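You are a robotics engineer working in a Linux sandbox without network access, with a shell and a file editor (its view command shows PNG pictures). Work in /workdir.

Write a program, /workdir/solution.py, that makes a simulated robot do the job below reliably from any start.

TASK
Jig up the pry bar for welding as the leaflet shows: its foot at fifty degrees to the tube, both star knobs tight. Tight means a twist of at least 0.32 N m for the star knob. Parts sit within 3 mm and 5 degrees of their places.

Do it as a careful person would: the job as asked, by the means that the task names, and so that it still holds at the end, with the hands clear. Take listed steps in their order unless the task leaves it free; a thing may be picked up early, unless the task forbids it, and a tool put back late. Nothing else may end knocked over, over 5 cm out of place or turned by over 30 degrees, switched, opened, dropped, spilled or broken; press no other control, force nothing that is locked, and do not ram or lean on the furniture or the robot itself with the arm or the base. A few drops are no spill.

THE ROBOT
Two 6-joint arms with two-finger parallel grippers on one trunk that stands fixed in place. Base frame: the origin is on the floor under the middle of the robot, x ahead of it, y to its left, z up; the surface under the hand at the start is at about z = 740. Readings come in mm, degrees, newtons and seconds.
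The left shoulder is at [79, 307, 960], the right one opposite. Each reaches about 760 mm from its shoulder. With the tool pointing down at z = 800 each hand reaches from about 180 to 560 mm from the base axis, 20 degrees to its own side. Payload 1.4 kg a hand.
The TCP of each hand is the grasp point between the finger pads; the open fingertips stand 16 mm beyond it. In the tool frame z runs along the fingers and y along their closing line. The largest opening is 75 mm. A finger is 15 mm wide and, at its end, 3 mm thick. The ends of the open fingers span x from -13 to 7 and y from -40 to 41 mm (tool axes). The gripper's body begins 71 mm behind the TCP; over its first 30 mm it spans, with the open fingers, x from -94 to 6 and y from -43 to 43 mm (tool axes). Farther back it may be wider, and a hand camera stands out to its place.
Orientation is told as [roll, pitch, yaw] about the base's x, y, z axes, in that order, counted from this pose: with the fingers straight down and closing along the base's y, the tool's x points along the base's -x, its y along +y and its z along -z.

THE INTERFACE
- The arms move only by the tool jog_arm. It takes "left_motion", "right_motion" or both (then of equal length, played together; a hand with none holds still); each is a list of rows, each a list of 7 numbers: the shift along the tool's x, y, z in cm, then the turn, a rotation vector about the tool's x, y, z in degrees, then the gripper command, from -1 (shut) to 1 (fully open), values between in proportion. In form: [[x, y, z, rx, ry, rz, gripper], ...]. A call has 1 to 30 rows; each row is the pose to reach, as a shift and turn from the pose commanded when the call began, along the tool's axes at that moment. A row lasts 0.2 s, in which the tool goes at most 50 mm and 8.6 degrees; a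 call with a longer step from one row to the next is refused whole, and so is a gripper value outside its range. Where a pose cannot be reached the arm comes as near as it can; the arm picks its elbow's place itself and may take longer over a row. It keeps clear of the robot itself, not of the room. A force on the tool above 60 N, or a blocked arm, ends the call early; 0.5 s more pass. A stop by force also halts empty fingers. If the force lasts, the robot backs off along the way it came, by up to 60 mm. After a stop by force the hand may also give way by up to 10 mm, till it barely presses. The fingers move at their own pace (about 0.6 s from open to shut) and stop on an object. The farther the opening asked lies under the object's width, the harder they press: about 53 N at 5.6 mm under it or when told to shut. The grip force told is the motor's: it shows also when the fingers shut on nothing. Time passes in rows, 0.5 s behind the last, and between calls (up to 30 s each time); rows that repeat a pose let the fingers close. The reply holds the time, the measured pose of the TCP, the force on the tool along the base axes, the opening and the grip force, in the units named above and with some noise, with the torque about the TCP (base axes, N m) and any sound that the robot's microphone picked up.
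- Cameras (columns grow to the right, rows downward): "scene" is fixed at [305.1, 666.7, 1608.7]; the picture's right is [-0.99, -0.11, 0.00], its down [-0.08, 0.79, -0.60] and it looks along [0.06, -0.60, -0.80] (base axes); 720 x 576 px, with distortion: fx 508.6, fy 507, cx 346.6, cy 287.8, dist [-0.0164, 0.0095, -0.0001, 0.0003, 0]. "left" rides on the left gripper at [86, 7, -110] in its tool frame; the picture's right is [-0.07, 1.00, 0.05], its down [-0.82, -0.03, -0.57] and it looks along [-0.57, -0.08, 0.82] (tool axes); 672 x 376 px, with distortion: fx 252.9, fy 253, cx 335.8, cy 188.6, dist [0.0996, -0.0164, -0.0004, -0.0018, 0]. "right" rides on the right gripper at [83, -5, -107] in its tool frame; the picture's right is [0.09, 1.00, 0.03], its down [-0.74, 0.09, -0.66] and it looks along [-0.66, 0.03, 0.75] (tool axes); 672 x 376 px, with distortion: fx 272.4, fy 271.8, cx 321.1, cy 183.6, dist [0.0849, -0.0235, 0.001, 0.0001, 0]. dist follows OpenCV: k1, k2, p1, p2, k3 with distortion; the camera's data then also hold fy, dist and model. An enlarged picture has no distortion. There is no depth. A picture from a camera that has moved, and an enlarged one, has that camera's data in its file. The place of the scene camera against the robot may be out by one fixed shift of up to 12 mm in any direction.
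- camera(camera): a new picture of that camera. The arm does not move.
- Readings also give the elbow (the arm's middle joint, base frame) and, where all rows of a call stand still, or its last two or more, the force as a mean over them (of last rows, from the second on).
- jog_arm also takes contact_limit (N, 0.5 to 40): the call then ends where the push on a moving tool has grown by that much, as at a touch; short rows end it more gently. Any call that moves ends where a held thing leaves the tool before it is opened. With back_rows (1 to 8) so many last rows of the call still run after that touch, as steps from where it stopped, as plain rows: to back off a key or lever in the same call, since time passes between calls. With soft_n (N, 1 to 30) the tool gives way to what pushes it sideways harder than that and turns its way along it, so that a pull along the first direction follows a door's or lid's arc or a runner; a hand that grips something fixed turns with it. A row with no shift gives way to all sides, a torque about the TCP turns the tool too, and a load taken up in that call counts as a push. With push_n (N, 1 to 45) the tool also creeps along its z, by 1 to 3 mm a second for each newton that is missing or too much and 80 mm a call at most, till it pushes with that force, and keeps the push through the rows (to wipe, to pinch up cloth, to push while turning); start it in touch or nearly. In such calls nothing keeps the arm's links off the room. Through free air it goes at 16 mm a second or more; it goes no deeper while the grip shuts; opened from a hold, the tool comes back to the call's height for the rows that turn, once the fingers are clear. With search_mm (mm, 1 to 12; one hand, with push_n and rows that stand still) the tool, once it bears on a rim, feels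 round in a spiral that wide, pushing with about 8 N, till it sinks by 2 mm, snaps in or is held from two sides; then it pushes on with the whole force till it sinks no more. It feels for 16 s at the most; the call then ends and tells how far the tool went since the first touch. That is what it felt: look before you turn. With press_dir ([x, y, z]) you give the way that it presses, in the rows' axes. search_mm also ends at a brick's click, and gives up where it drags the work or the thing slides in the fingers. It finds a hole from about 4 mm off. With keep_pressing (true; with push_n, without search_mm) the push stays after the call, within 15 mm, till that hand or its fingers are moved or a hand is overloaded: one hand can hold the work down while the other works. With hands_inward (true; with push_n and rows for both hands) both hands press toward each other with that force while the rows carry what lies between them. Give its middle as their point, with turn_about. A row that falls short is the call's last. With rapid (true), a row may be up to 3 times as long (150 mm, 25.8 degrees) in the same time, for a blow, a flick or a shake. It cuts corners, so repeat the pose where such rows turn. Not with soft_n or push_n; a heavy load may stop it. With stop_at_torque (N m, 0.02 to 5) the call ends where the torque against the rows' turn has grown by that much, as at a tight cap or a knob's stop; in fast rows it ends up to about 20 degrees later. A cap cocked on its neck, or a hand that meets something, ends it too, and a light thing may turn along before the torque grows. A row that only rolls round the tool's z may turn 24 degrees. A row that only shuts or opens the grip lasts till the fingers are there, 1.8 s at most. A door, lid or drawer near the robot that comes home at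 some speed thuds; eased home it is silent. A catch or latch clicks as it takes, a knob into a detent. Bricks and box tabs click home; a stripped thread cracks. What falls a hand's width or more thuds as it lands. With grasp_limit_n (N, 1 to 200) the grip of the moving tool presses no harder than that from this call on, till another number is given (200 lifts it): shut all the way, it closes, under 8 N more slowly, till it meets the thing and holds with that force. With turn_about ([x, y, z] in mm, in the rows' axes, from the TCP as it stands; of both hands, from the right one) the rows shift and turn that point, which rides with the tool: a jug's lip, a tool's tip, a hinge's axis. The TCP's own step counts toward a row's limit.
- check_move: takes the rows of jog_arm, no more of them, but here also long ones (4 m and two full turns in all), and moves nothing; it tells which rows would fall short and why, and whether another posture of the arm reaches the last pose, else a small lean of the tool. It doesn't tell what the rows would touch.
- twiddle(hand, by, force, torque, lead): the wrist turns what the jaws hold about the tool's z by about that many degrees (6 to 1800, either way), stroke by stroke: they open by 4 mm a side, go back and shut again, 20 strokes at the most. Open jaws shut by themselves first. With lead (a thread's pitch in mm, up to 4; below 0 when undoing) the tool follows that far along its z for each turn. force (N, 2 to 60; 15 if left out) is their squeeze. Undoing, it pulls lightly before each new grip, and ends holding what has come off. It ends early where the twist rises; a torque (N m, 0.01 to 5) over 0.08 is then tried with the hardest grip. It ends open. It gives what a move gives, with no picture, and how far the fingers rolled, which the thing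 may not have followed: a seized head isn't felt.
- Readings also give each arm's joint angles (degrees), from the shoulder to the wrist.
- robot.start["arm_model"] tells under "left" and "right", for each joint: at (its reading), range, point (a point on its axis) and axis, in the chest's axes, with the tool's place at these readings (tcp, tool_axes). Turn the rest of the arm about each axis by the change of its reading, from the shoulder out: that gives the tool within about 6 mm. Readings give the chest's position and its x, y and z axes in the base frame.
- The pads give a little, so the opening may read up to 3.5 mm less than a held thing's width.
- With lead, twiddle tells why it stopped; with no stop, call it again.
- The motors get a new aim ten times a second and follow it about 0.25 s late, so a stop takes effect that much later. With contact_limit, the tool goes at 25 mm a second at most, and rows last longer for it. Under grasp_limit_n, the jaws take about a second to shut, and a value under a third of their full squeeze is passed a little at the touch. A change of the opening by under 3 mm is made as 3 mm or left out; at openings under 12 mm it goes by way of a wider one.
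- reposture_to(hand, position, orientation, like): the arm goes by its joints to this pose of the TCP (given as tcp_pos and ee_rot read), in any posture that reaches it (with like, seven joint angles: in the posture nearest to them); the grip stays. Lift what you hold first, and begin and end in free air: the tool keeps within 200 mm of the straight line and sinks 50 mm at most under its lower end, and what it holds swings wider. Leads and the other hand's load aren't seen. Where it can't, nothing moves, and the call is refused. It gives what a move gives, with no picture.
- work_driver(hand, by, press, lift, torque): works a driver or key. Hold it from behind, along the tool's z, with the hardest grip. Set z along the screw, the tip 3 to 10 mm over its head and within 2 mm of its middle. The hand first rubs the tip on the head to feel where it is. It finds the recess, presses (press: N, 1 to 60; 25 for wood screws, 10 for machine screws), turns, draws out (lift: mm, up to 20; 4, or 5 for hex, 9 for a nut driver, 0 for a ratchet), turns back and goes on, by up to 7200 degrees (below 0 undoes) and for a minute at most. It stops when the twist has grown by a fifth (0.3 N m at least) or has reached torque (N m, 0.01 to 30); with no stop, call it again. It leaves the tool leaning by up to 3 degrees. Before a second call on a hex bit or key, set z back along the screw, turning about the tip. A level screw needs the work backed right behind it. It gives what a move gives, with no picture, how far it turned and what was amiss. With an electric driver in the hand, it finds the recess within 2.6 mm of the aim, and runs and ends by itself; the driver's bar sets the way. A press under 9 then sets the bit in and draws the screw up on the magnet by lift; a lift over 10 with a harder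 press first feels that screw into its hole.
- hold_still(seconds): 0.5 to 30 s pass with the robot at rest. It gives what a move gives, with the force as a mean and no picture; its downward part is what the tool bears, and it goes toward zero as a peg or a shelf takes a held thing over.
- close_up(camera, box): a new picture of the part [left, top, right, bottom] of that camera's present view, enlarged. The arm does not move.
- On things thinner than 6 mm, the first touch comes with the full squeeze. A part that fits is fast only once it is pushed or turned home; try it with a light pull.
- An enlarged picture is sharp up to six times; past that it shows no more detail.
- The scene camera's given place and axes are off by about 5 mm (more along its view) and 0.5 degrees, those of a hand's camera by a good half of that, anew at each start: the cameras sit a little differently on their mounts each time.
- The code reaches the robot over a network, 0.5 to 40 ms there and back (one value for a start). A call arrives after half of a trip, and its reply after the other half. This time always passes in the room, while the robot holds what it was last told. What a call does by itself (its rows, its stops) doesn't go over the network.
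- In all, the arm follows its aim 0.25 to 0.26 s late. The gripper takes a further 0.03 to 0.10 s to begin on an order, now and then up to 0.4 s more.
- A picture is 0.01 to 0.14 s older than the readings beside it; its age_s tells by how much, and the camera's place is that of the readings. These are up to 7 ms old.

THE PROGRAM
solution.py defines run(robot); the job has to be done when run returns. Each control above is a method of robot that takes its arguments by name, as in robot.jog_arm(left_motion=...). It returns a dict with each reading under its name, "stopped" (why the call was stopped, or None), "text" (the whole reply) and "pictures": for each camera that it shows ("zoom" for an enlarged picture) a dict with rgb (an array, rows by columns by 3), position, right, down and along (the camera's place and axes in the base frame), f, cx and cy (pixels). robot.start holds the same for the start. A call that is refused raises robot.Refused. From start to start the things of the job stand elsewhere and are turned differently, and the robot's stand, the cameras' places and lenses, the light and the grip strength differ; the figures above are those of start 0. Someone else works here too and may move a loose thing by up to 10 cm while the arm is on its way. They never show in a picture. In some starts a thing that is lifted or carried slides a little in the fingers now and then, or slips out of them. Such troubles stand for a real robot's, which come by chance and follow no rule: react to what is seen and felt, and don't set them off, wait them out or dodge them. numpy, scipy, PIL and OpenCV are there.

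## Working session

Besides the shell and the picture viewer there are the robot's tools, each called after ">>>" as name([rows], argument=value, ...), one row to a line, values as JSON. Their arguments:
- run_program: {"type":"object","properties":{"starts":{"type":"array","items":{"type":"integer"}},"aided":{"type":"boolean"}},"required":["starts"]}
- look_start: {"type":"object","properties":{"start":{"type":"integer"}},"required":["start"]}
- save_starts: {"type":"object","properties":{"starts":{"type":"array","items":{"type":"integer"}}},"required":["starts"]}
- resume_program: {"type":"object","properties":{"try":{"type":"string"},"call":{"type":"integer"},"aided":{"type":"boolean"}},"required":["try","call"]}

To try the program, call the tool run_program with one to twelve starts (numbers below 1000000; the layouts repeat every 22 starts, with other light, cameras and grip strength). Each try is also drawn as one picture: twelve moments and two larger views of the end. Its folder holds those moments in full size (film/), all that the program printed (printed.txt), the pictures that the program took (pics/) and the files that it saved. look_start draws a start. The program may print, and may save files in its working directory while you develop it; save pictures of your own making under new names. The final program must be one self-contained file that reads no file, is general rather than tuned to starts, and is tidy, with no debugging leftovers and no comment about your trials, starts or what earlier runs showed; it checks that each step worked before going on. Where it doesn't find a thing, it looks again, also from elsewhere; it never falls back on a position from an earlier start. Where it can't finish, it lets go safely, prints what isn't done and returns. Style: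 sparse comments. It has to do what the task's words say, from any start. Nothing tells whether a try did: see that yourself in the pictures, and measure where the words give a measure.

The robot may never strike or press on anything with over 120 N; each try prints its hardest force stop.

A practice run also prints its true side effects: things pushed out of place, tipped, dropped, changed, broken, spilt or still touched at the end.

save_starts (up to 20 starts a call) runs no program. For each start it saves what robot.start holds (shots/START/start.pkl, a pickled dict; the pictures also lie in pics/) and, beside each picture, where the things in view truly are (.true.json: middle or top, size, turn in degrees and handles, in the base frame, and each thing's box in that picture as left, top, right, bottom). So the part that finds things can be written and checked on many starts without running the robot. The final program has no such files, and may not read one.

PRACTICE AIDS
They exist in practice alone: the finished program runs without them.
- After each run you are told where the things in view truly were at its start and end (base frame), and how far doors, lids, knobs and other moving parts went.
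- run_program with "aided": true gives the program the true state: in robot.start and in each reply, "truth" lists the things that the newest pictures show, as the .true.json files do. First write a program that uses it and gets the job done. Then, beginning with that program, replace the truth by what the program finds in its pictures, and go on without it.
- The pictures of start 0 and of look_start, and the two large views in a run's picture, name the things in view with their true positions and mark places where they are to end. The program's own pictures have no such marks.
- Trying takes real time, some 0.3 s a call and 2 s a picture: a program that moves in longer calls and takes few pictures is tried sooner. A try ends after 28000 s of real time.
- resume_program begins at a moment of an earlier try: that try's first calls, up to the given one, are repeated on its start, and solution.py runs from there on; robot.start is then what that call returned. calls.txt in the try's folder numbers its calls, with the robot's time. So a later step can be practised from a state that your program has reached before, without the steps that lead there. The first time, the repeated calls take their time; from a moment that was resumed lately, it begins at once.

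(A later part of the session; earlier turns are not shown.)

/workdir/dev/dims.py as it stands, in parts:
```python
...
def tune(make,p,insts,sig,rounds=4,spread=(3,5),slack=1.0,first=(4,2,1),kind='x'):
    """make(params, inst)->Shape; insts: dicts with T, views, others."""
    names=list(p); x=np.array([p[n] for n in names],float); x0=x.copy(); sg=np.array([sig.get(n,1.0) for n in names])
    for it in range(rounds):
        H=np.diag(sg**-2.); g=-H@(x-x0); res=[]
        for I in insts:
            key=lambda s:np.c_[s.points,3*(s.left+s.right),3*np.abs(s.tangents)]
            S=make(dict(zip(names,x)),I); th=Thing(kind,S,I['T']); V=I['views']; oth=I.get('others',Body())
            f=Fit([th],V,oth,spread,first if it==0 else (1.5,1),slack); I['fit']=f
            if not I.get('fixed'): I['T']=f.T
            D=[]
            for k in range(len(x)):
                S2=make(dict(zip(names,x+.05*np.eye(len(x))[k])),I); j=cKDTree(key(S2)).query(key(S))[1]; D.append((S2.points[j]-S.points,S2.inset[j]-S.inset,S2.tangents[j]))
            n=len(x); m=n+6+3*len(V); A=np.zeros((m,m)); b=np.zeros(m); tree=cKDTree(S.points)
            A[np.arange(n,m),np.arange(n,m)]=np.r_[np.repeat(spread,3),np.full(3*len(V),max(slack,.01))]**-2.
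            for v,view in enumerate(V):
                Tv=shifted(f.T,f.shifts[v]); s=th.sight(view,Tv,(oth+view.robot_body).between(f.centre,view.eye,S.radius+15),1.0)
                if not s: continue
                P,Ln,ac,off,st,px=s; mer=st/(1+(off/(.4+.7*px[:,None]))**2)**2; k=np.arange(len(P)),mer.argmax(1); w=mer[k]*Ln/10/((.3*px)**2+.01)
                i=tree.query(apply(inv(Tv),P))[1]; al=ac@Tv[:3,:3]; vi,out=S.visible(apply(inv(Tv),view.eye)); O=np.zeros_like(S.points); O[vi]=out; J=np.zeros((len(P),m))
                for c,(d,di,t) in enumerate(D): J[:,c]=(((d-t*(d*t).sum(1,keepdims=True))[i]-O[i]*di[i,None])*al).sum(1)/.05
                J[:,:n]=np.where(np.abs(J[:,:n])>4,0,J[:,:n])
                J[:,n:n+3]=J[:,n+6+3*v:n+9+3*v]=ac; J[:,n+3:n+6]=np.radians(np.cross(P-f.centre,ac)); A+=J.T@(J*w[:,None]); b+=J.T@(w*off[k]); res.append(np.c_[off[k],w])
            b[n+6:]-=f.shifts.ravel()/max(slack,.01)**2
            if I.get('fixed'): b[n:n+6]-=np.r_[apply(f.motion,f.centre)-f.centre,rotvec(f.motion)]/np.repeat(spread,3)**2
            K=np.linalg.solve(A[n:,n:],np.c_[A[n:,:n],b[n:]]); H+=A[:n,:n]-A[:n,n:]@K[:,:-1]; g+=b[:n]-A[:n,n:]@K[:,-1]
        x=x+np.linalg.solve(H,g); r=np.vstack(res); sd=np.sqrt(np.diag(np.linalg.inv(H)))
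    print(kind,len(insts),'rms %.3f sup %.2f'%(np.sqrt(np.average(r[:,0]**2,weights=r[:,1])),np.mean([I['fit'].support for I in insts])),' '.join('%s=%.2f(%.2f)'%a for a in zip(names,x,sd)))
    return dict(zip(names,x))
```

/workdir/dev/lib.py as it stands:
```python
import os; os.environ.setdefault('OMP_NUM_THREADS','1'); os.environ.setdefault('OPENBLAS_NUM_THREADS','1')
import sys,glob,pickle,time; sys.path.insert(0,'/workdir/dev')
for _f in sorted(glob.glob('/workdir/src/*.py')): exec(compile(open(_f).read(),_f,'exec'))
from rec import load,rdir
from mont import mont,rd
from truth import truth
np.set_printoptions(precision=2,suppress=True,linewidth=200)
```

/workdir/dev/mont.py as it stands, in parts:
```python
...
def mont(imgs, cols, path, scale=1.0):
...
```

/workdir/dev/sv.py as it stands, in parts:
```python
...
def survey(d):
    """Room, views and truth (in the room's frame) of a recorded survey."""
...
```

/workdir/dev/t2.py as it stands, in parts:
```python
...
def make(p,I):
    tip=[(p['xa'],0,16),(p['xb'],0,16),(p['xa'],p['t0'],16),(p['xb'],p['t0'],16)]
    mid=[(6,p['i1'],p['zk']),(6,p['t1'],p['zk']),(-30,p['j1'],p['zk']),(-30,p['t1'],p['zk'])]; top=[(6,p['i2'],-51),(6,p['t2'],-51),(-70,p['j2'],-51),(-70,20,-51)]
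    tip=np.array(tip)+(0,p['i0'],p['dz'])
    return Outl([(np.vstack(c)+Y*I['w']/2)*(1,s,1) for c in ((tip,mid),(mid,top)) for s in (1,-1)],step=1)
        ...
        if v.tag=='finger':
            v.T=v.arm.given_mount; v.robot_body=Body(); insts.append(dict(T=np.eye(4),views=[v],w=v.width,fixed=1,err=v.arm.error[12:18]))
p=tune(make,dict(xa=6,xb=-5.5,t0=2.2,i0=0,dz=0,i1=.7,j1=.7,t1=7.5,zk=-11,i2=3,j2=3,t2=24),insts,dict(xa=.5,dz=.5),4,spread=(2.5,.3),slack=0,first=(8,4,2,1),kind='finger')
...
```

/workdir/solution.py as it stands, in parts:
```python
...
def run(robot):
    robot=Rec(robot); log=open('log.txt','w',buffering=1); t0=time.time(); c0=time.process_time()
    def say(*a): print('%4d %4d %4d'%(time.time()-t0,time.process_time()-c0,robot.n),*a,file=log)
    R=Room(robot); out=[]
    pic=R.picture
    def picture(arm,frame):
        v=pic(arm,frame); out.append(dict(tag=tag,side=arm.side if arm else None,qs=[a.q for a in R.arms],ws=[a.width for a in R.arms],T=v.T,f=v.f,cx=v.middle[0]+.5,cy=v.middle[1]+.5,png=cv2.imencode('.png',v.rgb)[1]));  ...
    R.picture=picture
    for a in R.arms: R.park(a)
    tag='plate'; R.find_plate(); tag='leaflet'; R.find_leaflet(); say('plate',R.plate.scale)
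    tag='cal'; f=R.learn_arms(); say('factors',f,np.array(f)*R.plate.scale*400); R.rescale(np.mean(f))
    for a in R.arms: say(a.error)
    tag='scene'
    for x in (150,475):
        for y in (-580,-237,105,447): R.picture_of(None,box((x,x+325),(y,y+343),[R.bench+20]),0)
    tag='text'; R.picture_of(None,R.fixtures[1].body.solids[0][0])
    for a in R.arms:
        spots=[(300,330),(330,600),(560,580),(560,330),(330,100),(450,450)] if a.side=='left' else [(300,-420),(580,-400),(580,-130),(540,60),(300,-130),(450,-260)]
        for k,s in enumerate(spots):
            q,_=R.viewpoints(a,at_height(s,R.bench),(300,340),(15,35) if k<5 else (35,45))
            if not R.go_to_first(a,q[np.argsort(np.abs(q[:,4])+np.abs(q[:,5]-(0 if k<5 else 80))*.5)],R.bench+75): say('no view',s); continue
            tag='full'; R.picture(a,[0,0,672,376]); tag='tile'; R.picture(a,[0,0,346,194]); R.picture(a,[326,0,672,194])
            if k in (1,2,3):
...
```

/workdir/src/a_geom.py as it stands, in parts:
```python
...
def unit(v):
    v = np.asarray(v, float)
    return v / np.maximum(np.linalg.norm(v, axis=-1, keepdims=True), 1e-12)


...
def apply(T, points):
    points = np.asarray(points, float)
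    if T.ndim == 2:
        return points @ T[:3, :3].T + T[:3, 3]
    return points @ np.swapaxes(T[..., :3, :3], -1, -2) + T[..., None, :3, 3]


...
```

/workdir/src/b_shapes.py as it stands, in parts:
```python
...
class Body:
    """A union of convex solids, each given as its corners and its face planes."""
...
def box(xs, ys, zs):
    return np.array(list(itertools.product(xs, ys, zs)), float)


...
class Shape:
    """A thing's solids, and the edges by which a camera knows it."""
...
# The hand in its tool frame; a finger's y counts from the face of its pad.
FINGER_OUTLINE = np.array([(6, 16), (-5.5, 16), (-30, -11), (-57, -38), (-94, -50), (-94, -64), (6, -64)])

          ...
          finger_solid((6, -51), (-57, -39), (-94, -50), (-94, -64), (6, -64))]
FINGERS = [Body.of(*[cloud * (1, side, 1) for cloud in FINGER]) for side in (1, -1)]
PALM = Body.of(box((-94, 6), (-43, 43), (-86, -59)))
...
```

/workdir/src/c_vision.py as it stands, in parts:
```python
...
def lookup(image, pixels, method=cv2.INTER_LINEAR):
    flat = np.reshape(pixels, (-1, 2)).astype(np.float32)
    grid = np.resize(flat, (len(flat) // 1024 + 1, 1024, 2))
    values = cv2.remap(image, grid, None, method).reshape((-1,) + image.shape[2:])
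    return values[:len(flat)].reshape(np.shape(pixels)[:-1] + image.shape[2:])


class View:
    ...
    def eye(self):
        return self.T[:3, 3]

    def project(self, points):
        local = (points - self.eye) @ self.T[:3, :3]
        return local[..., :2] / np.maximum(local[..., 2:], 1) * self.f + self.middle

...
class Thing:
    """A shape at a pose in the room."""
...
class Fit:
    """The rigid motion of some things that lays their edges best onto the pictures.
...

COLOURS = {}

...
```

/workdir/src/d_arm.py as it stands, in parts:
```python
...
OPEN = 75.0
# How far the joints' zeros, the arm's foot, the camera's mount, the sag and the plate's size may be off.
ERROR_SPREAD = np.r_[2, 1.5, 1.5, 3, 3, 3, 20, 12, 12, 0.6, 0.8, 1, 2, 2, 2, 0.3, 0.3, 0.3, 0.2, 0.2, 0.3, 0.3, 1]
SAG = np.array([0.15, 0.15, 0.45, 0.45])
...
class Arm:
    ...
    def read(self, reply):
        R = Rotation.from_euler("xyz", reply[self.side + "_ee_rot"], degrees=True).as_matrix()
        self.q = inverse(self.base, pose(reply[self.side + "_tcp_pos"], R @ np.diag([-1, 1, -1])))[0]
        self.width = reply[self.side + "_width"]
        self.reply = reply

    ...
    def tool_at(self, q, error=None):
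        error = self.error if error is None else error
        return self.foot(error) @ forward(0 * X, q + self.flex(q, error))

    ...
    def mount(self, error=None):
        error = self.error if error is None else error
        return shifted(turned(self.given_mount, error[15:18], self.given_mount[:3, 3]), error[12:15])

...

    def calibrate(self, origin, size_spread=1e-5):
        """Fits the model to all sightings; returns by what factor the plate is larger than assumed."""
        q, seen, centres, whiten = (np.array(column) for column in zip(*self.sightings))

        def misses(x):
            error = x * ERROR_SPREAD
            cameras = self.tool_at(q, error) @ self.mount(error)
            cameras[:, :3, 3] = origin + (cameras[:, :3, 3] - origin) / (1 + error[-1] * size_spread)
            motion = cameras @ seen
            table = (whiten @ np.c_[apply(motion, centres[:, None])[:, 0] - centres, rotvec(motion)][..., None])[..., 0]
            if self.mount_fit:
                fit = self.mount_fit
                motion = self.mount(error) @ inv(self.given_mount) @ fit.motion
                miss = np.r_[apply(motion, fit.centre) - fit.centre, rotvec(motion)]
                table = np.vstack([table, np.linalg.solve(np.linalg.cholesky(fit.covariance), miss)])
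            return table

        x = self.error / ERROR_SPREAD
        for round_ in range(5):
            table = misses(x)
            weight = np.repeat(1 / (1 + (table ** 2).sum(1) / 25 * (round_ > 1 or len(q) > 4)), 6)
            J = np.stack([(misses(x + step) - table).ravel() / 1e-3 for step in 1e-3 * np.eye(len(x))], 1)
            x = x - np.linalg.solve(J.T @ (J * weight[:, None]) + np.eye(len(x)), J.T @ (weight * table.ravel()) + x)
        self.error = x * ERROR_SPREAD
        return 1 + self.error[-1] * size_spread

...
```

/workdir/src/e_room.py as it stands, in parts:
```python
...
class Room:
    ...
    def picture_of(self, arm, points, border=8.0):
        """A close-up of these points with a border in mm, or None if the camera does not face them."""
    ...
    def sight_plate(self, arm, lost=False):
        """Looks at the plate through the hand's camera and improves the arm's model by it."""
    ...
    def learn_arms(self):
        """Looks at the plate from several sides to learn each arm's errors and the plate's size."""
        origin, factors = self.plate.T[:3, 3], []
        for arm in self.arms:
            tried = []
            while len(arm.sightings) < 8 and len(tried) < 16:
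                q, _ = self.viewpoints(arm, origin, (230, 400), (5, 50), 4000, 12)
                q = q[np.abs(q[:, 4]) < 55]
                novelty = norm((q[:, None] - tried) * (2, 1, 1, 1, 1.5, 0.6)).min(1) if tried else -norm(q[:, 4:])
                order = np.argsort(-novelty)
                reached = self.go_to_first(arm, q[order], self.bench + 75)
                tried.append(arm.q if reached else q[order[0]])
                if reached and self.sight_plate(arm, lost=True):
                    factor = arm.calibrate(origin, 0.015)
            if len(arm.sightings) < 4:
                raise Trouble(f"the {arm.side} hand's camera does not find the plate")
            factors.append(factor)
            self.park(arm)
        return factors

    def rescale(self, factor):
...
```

View /workdir/pics/m1.png

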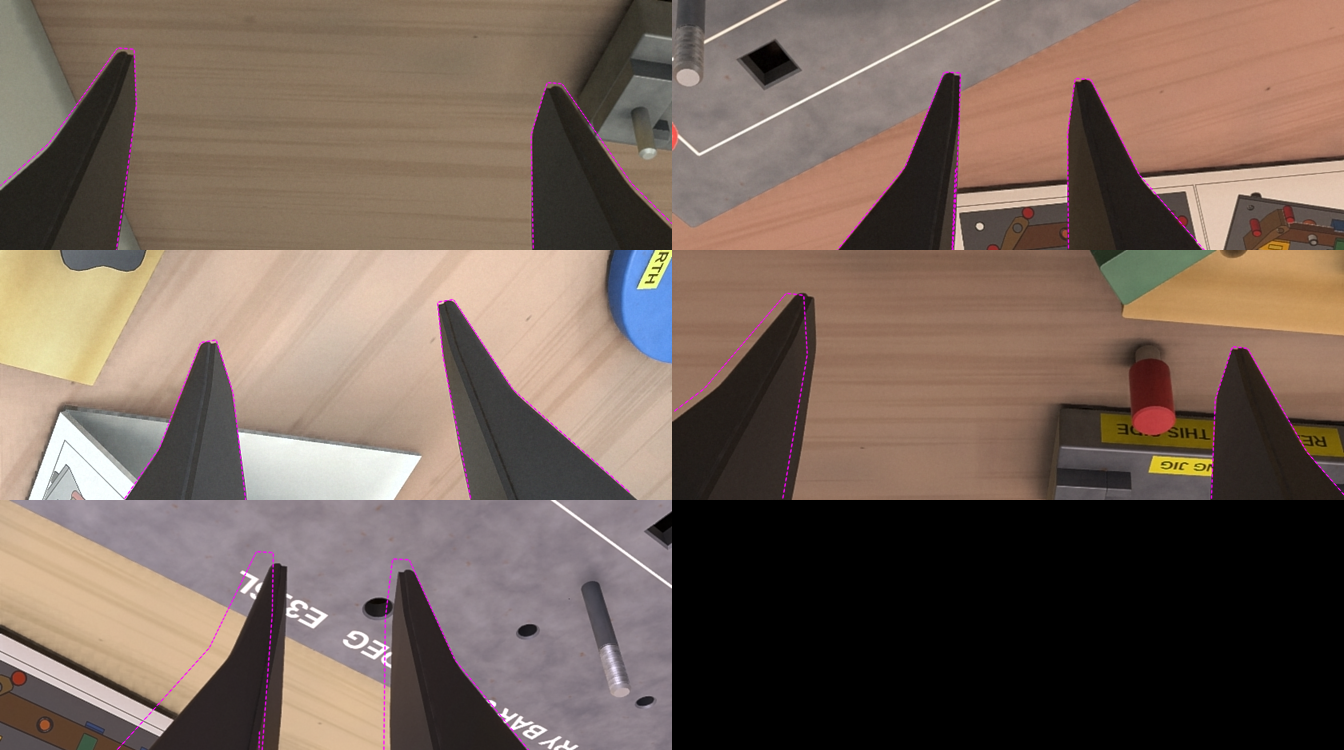

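```bash
cd /workdir && python - <<'EOF'
s=open('/workdir/dev/dims.py').read()
s=s.replace("first if it==0 else","first if it==0 or I.get('fixed') else")
s=s.replace("        H=np.diag(sg**-2.)","        cache={}\n        def mk(x,I):\n            k=(x.tobytes(),round(I.get('w',0)),I.get('scale'))\n            if k not in cache: cache[k]=make(dict(zip(names,x)),I)\n            return cache[k]\n        H=np.diag(sg**-2.)")
s=s.replace("S=make(dict(zip(names,x)),I); th","S=mk(x,I); th").replace("S2=make(dict(zip(names,x+.05*np.eye(len(x))[k])),I)","S2=mk(x+.05*np.eye(len(x))[k],I)")
open('/workdir/dev/dims.py','w').write(s)
EOF
sed -i 's/w=v.width,/w=round(v.width\/5)*5,/; s/^mont(.*//' dev/t2.py; time python dev/t2.py
```

```text
finger 60 rms 0.098 sup 0.63 xa=5.86(0.11) xb=-6.49(0.15) t0=2.88(0.03) i0=0.07(0.04) dz=-0.85(0.31) i1=0.30(0.06) j1=0.77(0.03) t1=7.68(0.07) zk=-12.02(0.30) i2=3.00(1.00) j2=5.08(0.16) t2=23.85(0.17)
between [2.9  1.7  2.47 0.1  0.08 0.12] mean [-0.54  0.4  -0.62 -0.04  0.   -0.04] 
within [0.49 0.07 0.78 0.04 0.05 0.06] 
by width [[ 0.32  0.01 -0.53]
 [ 0.08 -0.   -0.1 ]
 [-0.4  -0.01  0.63]] [0.09 0.06 0.21 0.18 0.22 0.2 ]
[-1.25  2.03  5.06 -1.48  2.    5.35 -0.36  1.99  3.5 ] [ 1.38 -1.93 -4.98] [ 0.7  -2.41 -2.38] [75, 40, 20]
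[-6.4   0.33  2.59 -6.56  0.31  2.85 -6.46  0.3   2.67] [ 6.24 -0.02 -2.75] [ 5.25  0.28 -0.6 ] [75, 40, 20]
[ 2.85  0.61 -6.39  2.56  0.55 -5.76  1.24  0.33 -3.48] [-2.99 -0.86  6.27] [-2.2  -1.37  4.22] [75, 40, 20]
[-3.39 -0.02 -2.27 -3.66 -0.03 -1.75 -4.39  0.11 -0.62] [3.06 0.3  1.99] [2.09 0.63 1.09] [75, 40, 20]
[ 1.05  0.38 -2.2   0.77  0.32 -1.7   0.34  0.25 -1.16] [-0.99 -0.41  2.24] [-0.13  0.03 -0.57] [75, 40, 20]
[ 3.93  0.21 -4.13  3.67  0.18 -3.65  3.83  0.14 -3.81] [-4.06  0.13  4.01] [-3.63  0.35  2.29] [75, 40, 20]
real	0m21.461s
user	0m21.212s
sys	0m0.216s
```

```bash
cd /workdir && python - <<'EOF'
s=open('/workdir/src/b_shapes.py').read()
i=s.index('FINGER_OUTLINE ='); j=s.index('FINGERS = [')
s=s[:i]+'''FINGER_TIP = box((-6.5, 5.9), (0, 2.9), [15.2])
FINGER_KNEE = np.array([(6, 0.3, -12), (6, 7.7, -12), (-30, 0.8, -12), (-30, 7.7, -12)])
FINGER_ROOT = np.array([(6, 3, -51), (6, 23.9, -51), (-70, 5, -51), (-70, 22, -51)])
FINGER = [np.vstack([FINGER_TIP, FINGER_KNEE]), np.vstack([FINGER_KNEE, FINGER_ROOT]),
          np.vstack([box((-94, 6), (5, 24), (-64, -51)), box([-57], (5, 19), [-39])])]
'''+s[j:]
s+='''

def finger_shape(width):
    """The outline of both fingers as the hand's camera sees it."""
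    shape = Shape([(cloud + Y * width / 2) * (1, side, 1) for cloud in FINGER[:2] for side in (1, -1)], step=1.2)
    shape.rounded[:] = True
    shape.lengths *= np.where(shape.points[:, 2] > 15, 4, shape.points[:, 2] > -36)
    return shape
'''
open('/workdir/src/b_shapes.py','w').write(s)
s=open('/workdir/src/d_arm.py').read()
s=s.replace("0.6, 0.8, 1, 2, 2, 2,","0.6, 0.8, 1, 3, 3, 3,")
s=s.replace('''    def calibrate(self''','''    def note_fingers(self, views):
        """Finds the camera's place on the hand from where it sees the open fingers."""
        for view in views:
            view.T, view.robot_body = self.given_mount, Body()
        fingers = Thing("finger", finger_shape(OPEN), np.eye(4))
        fit = Fit([fingers], views, spread=(6, 0.3), reaches=(9, 5, 2.5, 1))
        fit.covariance += np.diag(np.repeat((0.3, 0.3), 3) ** 2)
        self.mount_fit = fit if fit.support > 0.35 else None

    def calibrate(self''')
open('/workdir/src/d_arm.py','w').write(s)
s=open('/workdir/src/e_room.py').read()
s=s.replace("            tried = []\n","            tried, fingers = [], []\n")
s=s.replace('''                if reached and self.sight_plate(arm, lost=True):
''','''                if reached and self.sight_plate(arm, lost=True):
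                    if len(fingers) < 3:
                        fingers.append(self.picture_of(arm, apply(arm.tool, box((-30, 6), (-48, 48), (-12, 16))), 4))
                        arm.note_fingers(fingers)
''')
open('/workdir/src/e_room.py','w').write(s)
s=open('/workdir/src/c_vision.py').read()
s=s.replace("COLOURS = {}",'COLOURS = {"finger": lambda rgb: 1 / (1 + (rgb.max(-1) / 80) ** 4)}')
open('/workdir/src/c_vision.py','w').write(s)
s=open('/workdir/dev/sv.py').read()
s=s.replace("    T=[]\n","""    fs=[]
    for a in R.arms:
        a.note_fingers([v for v in V if v.tag=='finger' and v.arm is a and v.width>70]); a.error*=0; a.calibrate(R.plate.T[:3,3],.015); fs.append(a.calibrate(R.plate.T[:3,3],.015))
    R.fs=np.array(fs)*R.plate.scale*400; R.rescale(np.mean(fs))
    for v in V: v.T=v.arm.tool_at(v.q)@v.arm.mount() if v.arm else R.scene.T
    T=[]
""")
open('/workdir/dev/sv.py','w').write(s)
EOF
cat > dev/t2.py <<'EOF'
from sv import *
ims=[]
for d in sorted(glob.glob('runs/01[34]*')):
    R,V,T=survey(d); print(d[9:],R.fs-R.true_scale*400,[round(float(a.mount_fit.support),2) for a in R.arms],[a.error[18:22] for a in R.arms])
    v=[v for v in V if v.tag=='text'][0]; l=R.fixtures[1]; G=np.stack(np.meshgrid(np.arange(330,-10,-1.3),np.arange(235,-235,-1.3),indexing='ij'),-1)
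    ims.append(lookup(v.rgb,v.project(apply(l.T,G[...,:1]*unit([151,0,283])+G[...,1:]*Y))))
mont(ims,5,'pics/m1.png')
EOF
python dev/t2.py
```

```text
start12 [0.71 0.76] [0.59, 0.64] [array([ 0.06, -0.02,  0.33, -0.11]), array([-0.01, -0.04, -0.12, -0.01])]
start17 [-0.23  0.55] [0.6, 0.53] [array([-0.01,  0.01,  0.26, -0.09]), array([ 0.18, -0.02,  0.02, -0.18])]
start11 [-0.78  0.79] [0.58, 0.66] [array([ 0.08,  0.03,  0.13, -0.02]), array([ 0.2 ,  0.01,  0.15, -0.05])]
start13 [0.53 0.18] [0.58, 0.58] [array([-0.  ,  0.01,  0.13, -0.13]), array([ 0.01,  0.01, -0.24, -0.09])]
start18 [0.13 0.95] [0.63, 0.65] [array([ 0.03,  0.01,  0.01, -0.16]), array([ 0.11, -0.02, -0.02, -0.06])]
start23 [-0.67  1.18] [0.58, 0.58] [array([0.1 , 0.06, 0.19, 0.02]), array([ 0.05,  0.04, -0.06, -0.04])]
start6 [ 0.36 -0.36] [0.44, 0.65] [array([ 0.08, -0.06,  0.52, -0.  ]), array([-0.12, -0.03, -0.21, -0.19])]
start7 [-0.08  1.04] [0.58, 0.65] [array([ 0.05,  0.01,  0.03, -0.17]), array([-0.02,  0.  , -0.11,  0.13])]
start8 [ 0.43 -1.02] [0.62, 0.57] [array([ 0.05,  0.01,  0.33, -0.21]), array([ 0.07, -0.02,  0.09, -0.07])]
start9 [0.26 2.  ] [0.58, 0.69] [array([-0.03,  0.01,  0.04, -0.12]), array([-0.03, -0.04, -0.37, -0.08])]
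```

View /workdir/pics/m1.png

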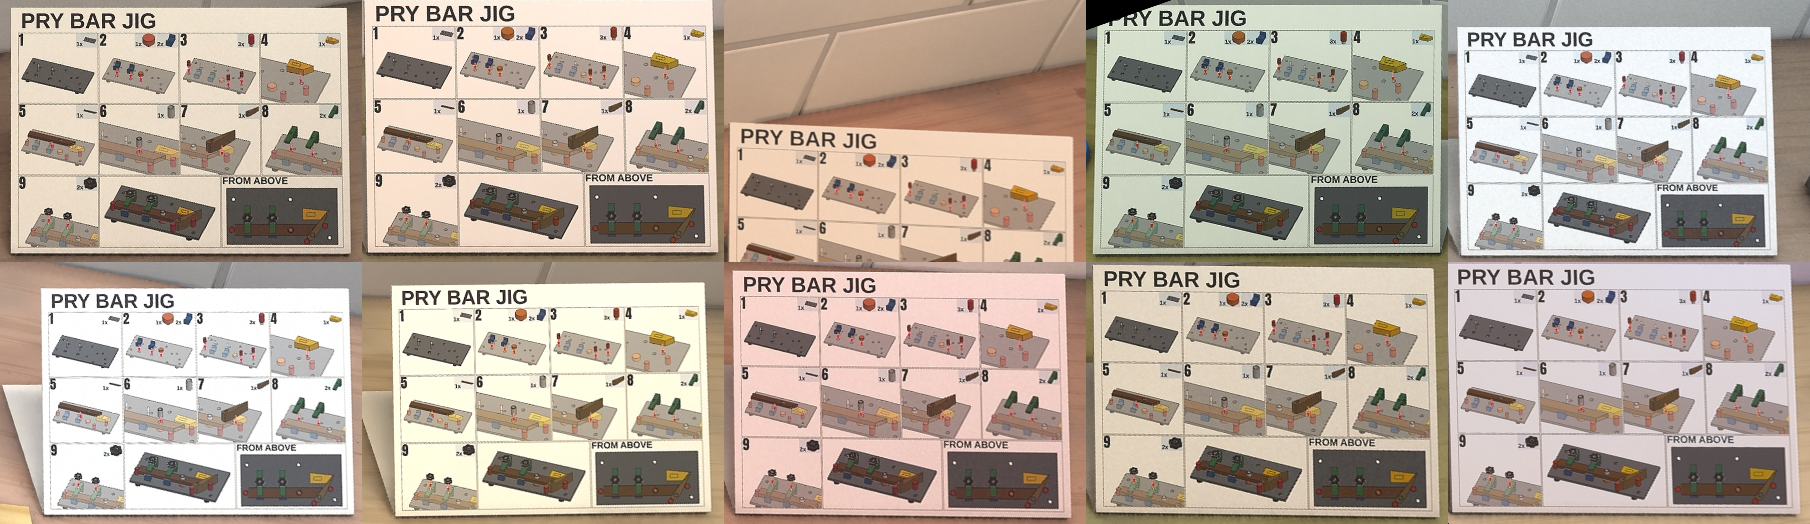

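```bash
cd /workdir && ls -la . src dev && wc -l src/*.py dev/*.py
```

```text
.:
total 40
drwxr-xr-x  8 agent agent 4096 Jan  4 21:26 .
drwxr-xr-x 22 root  root  4096 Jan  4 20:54 ..
drwxr-xr-x  3 agent agent 4096 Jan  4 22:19 dev
drwxr-xr-x  2 agent agent 4096 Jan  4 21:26 pics
drwxr-xr-x 22 agent agent 4096 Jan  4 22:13 runs
drwxr-xr-x 33 agent agent 4096 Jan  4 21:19 shots
-rw-r--r--  1 agent agent 2089 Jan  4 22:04 solution.py
drwxr-xr-x  2 agent agent 4096 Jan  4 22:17 src
drwxr-xr-x  3 agent agent 4096 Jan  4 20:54 start0

dev:
total 80
drwxr-xr-x 3 agent agent 4096 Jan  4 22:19 .
drwxr-xr-x 8 agent agent 4096 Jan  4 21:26 ..
drwxr-xr-x 2 agent agent 4096 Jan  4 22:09 __pycache__
-rw-r--r-- 1 agent agent 1329 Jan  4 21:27 basic.py
-rw-r--r-- 1 agent agent 3341 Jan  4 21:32 cal0.py
-rw-r--r-- 1 agent agent 3344 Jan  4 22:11 cal1.py
-rw-r--r-- 1 agent agent 2810 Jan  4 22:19 dims.py
-rw-r--r-- 1 agent agent 1099 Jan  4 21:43 grip0.py
-rw-r--r-- 1 agent agent  397 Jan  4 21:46 lib.py
-rw-r--r-- 1 agent agent 1484 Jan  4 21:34 marks0.py
-rw-r--r-- 1 agent agent 3324 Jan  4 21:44 meas0.py
-rw-r--r-- 1 agent agent 1261 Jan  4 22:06 mock.py
-rw-r--r-- 1 agent agent  764 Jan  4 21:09 mont.py
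-rw-r--r-- 1 agent agent 2403 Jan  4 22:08 rec.py
-rw-r--r-- 1 agent agent 2650 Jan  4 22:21 sv.py
-rw-r--r-- 1 agent agent 1022 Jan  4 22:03 t1.py
-rw-r--r-- 1 agent agent  479 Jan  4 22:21 t2.py
-rw-r--r-- 1 agent agent 1122 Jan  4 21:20 truth.py
-rw-r--r-- 1 agent agent 5352 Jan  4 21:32 v0.py

src:
total 68
drwxr-xr-x 2 agent agent  4096 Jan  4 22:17 .
drwxr-xr-x 8 agent agent  4096 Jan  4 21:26 ..
-rw-r--r-- 1 agent agent  4765 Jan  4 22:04 a_geom.py
-rw-r--r-- 1 agent agent 13150 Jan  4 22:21 b_shapes.py
-rw-r--r-- 1 agent agent 11819 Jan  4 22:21 c_vision.py
-rw-r--r-- 1 agent agent  7820 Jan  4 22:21 d_arm.py
-rw-r--r-- 1 agent agent 13218 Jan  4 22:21 e_room.py
  147 src/a_geom.py
  259 src/b_shapes.py
  235 src/c_vision.py
  150 src/d_arm.py
  258 src/e_room.py
   25 dev/basic.py
   48 dev/cal0.py
   42 dev/cal1.py
   35 dev/dims.py
   20 dev/grip0.py
    7 dev/lib.py
   27 dev/marks0.py
   47 dev/meas0.py
   20 dev/mock.py
   14 dev/mont.py
   51 dev/rec.py
   39 dev/sv.py
   13 dev/t1.py
    7 dev/t2.py
   17 dev/truth.py
   85 dev/v0.py
 1546 total
```

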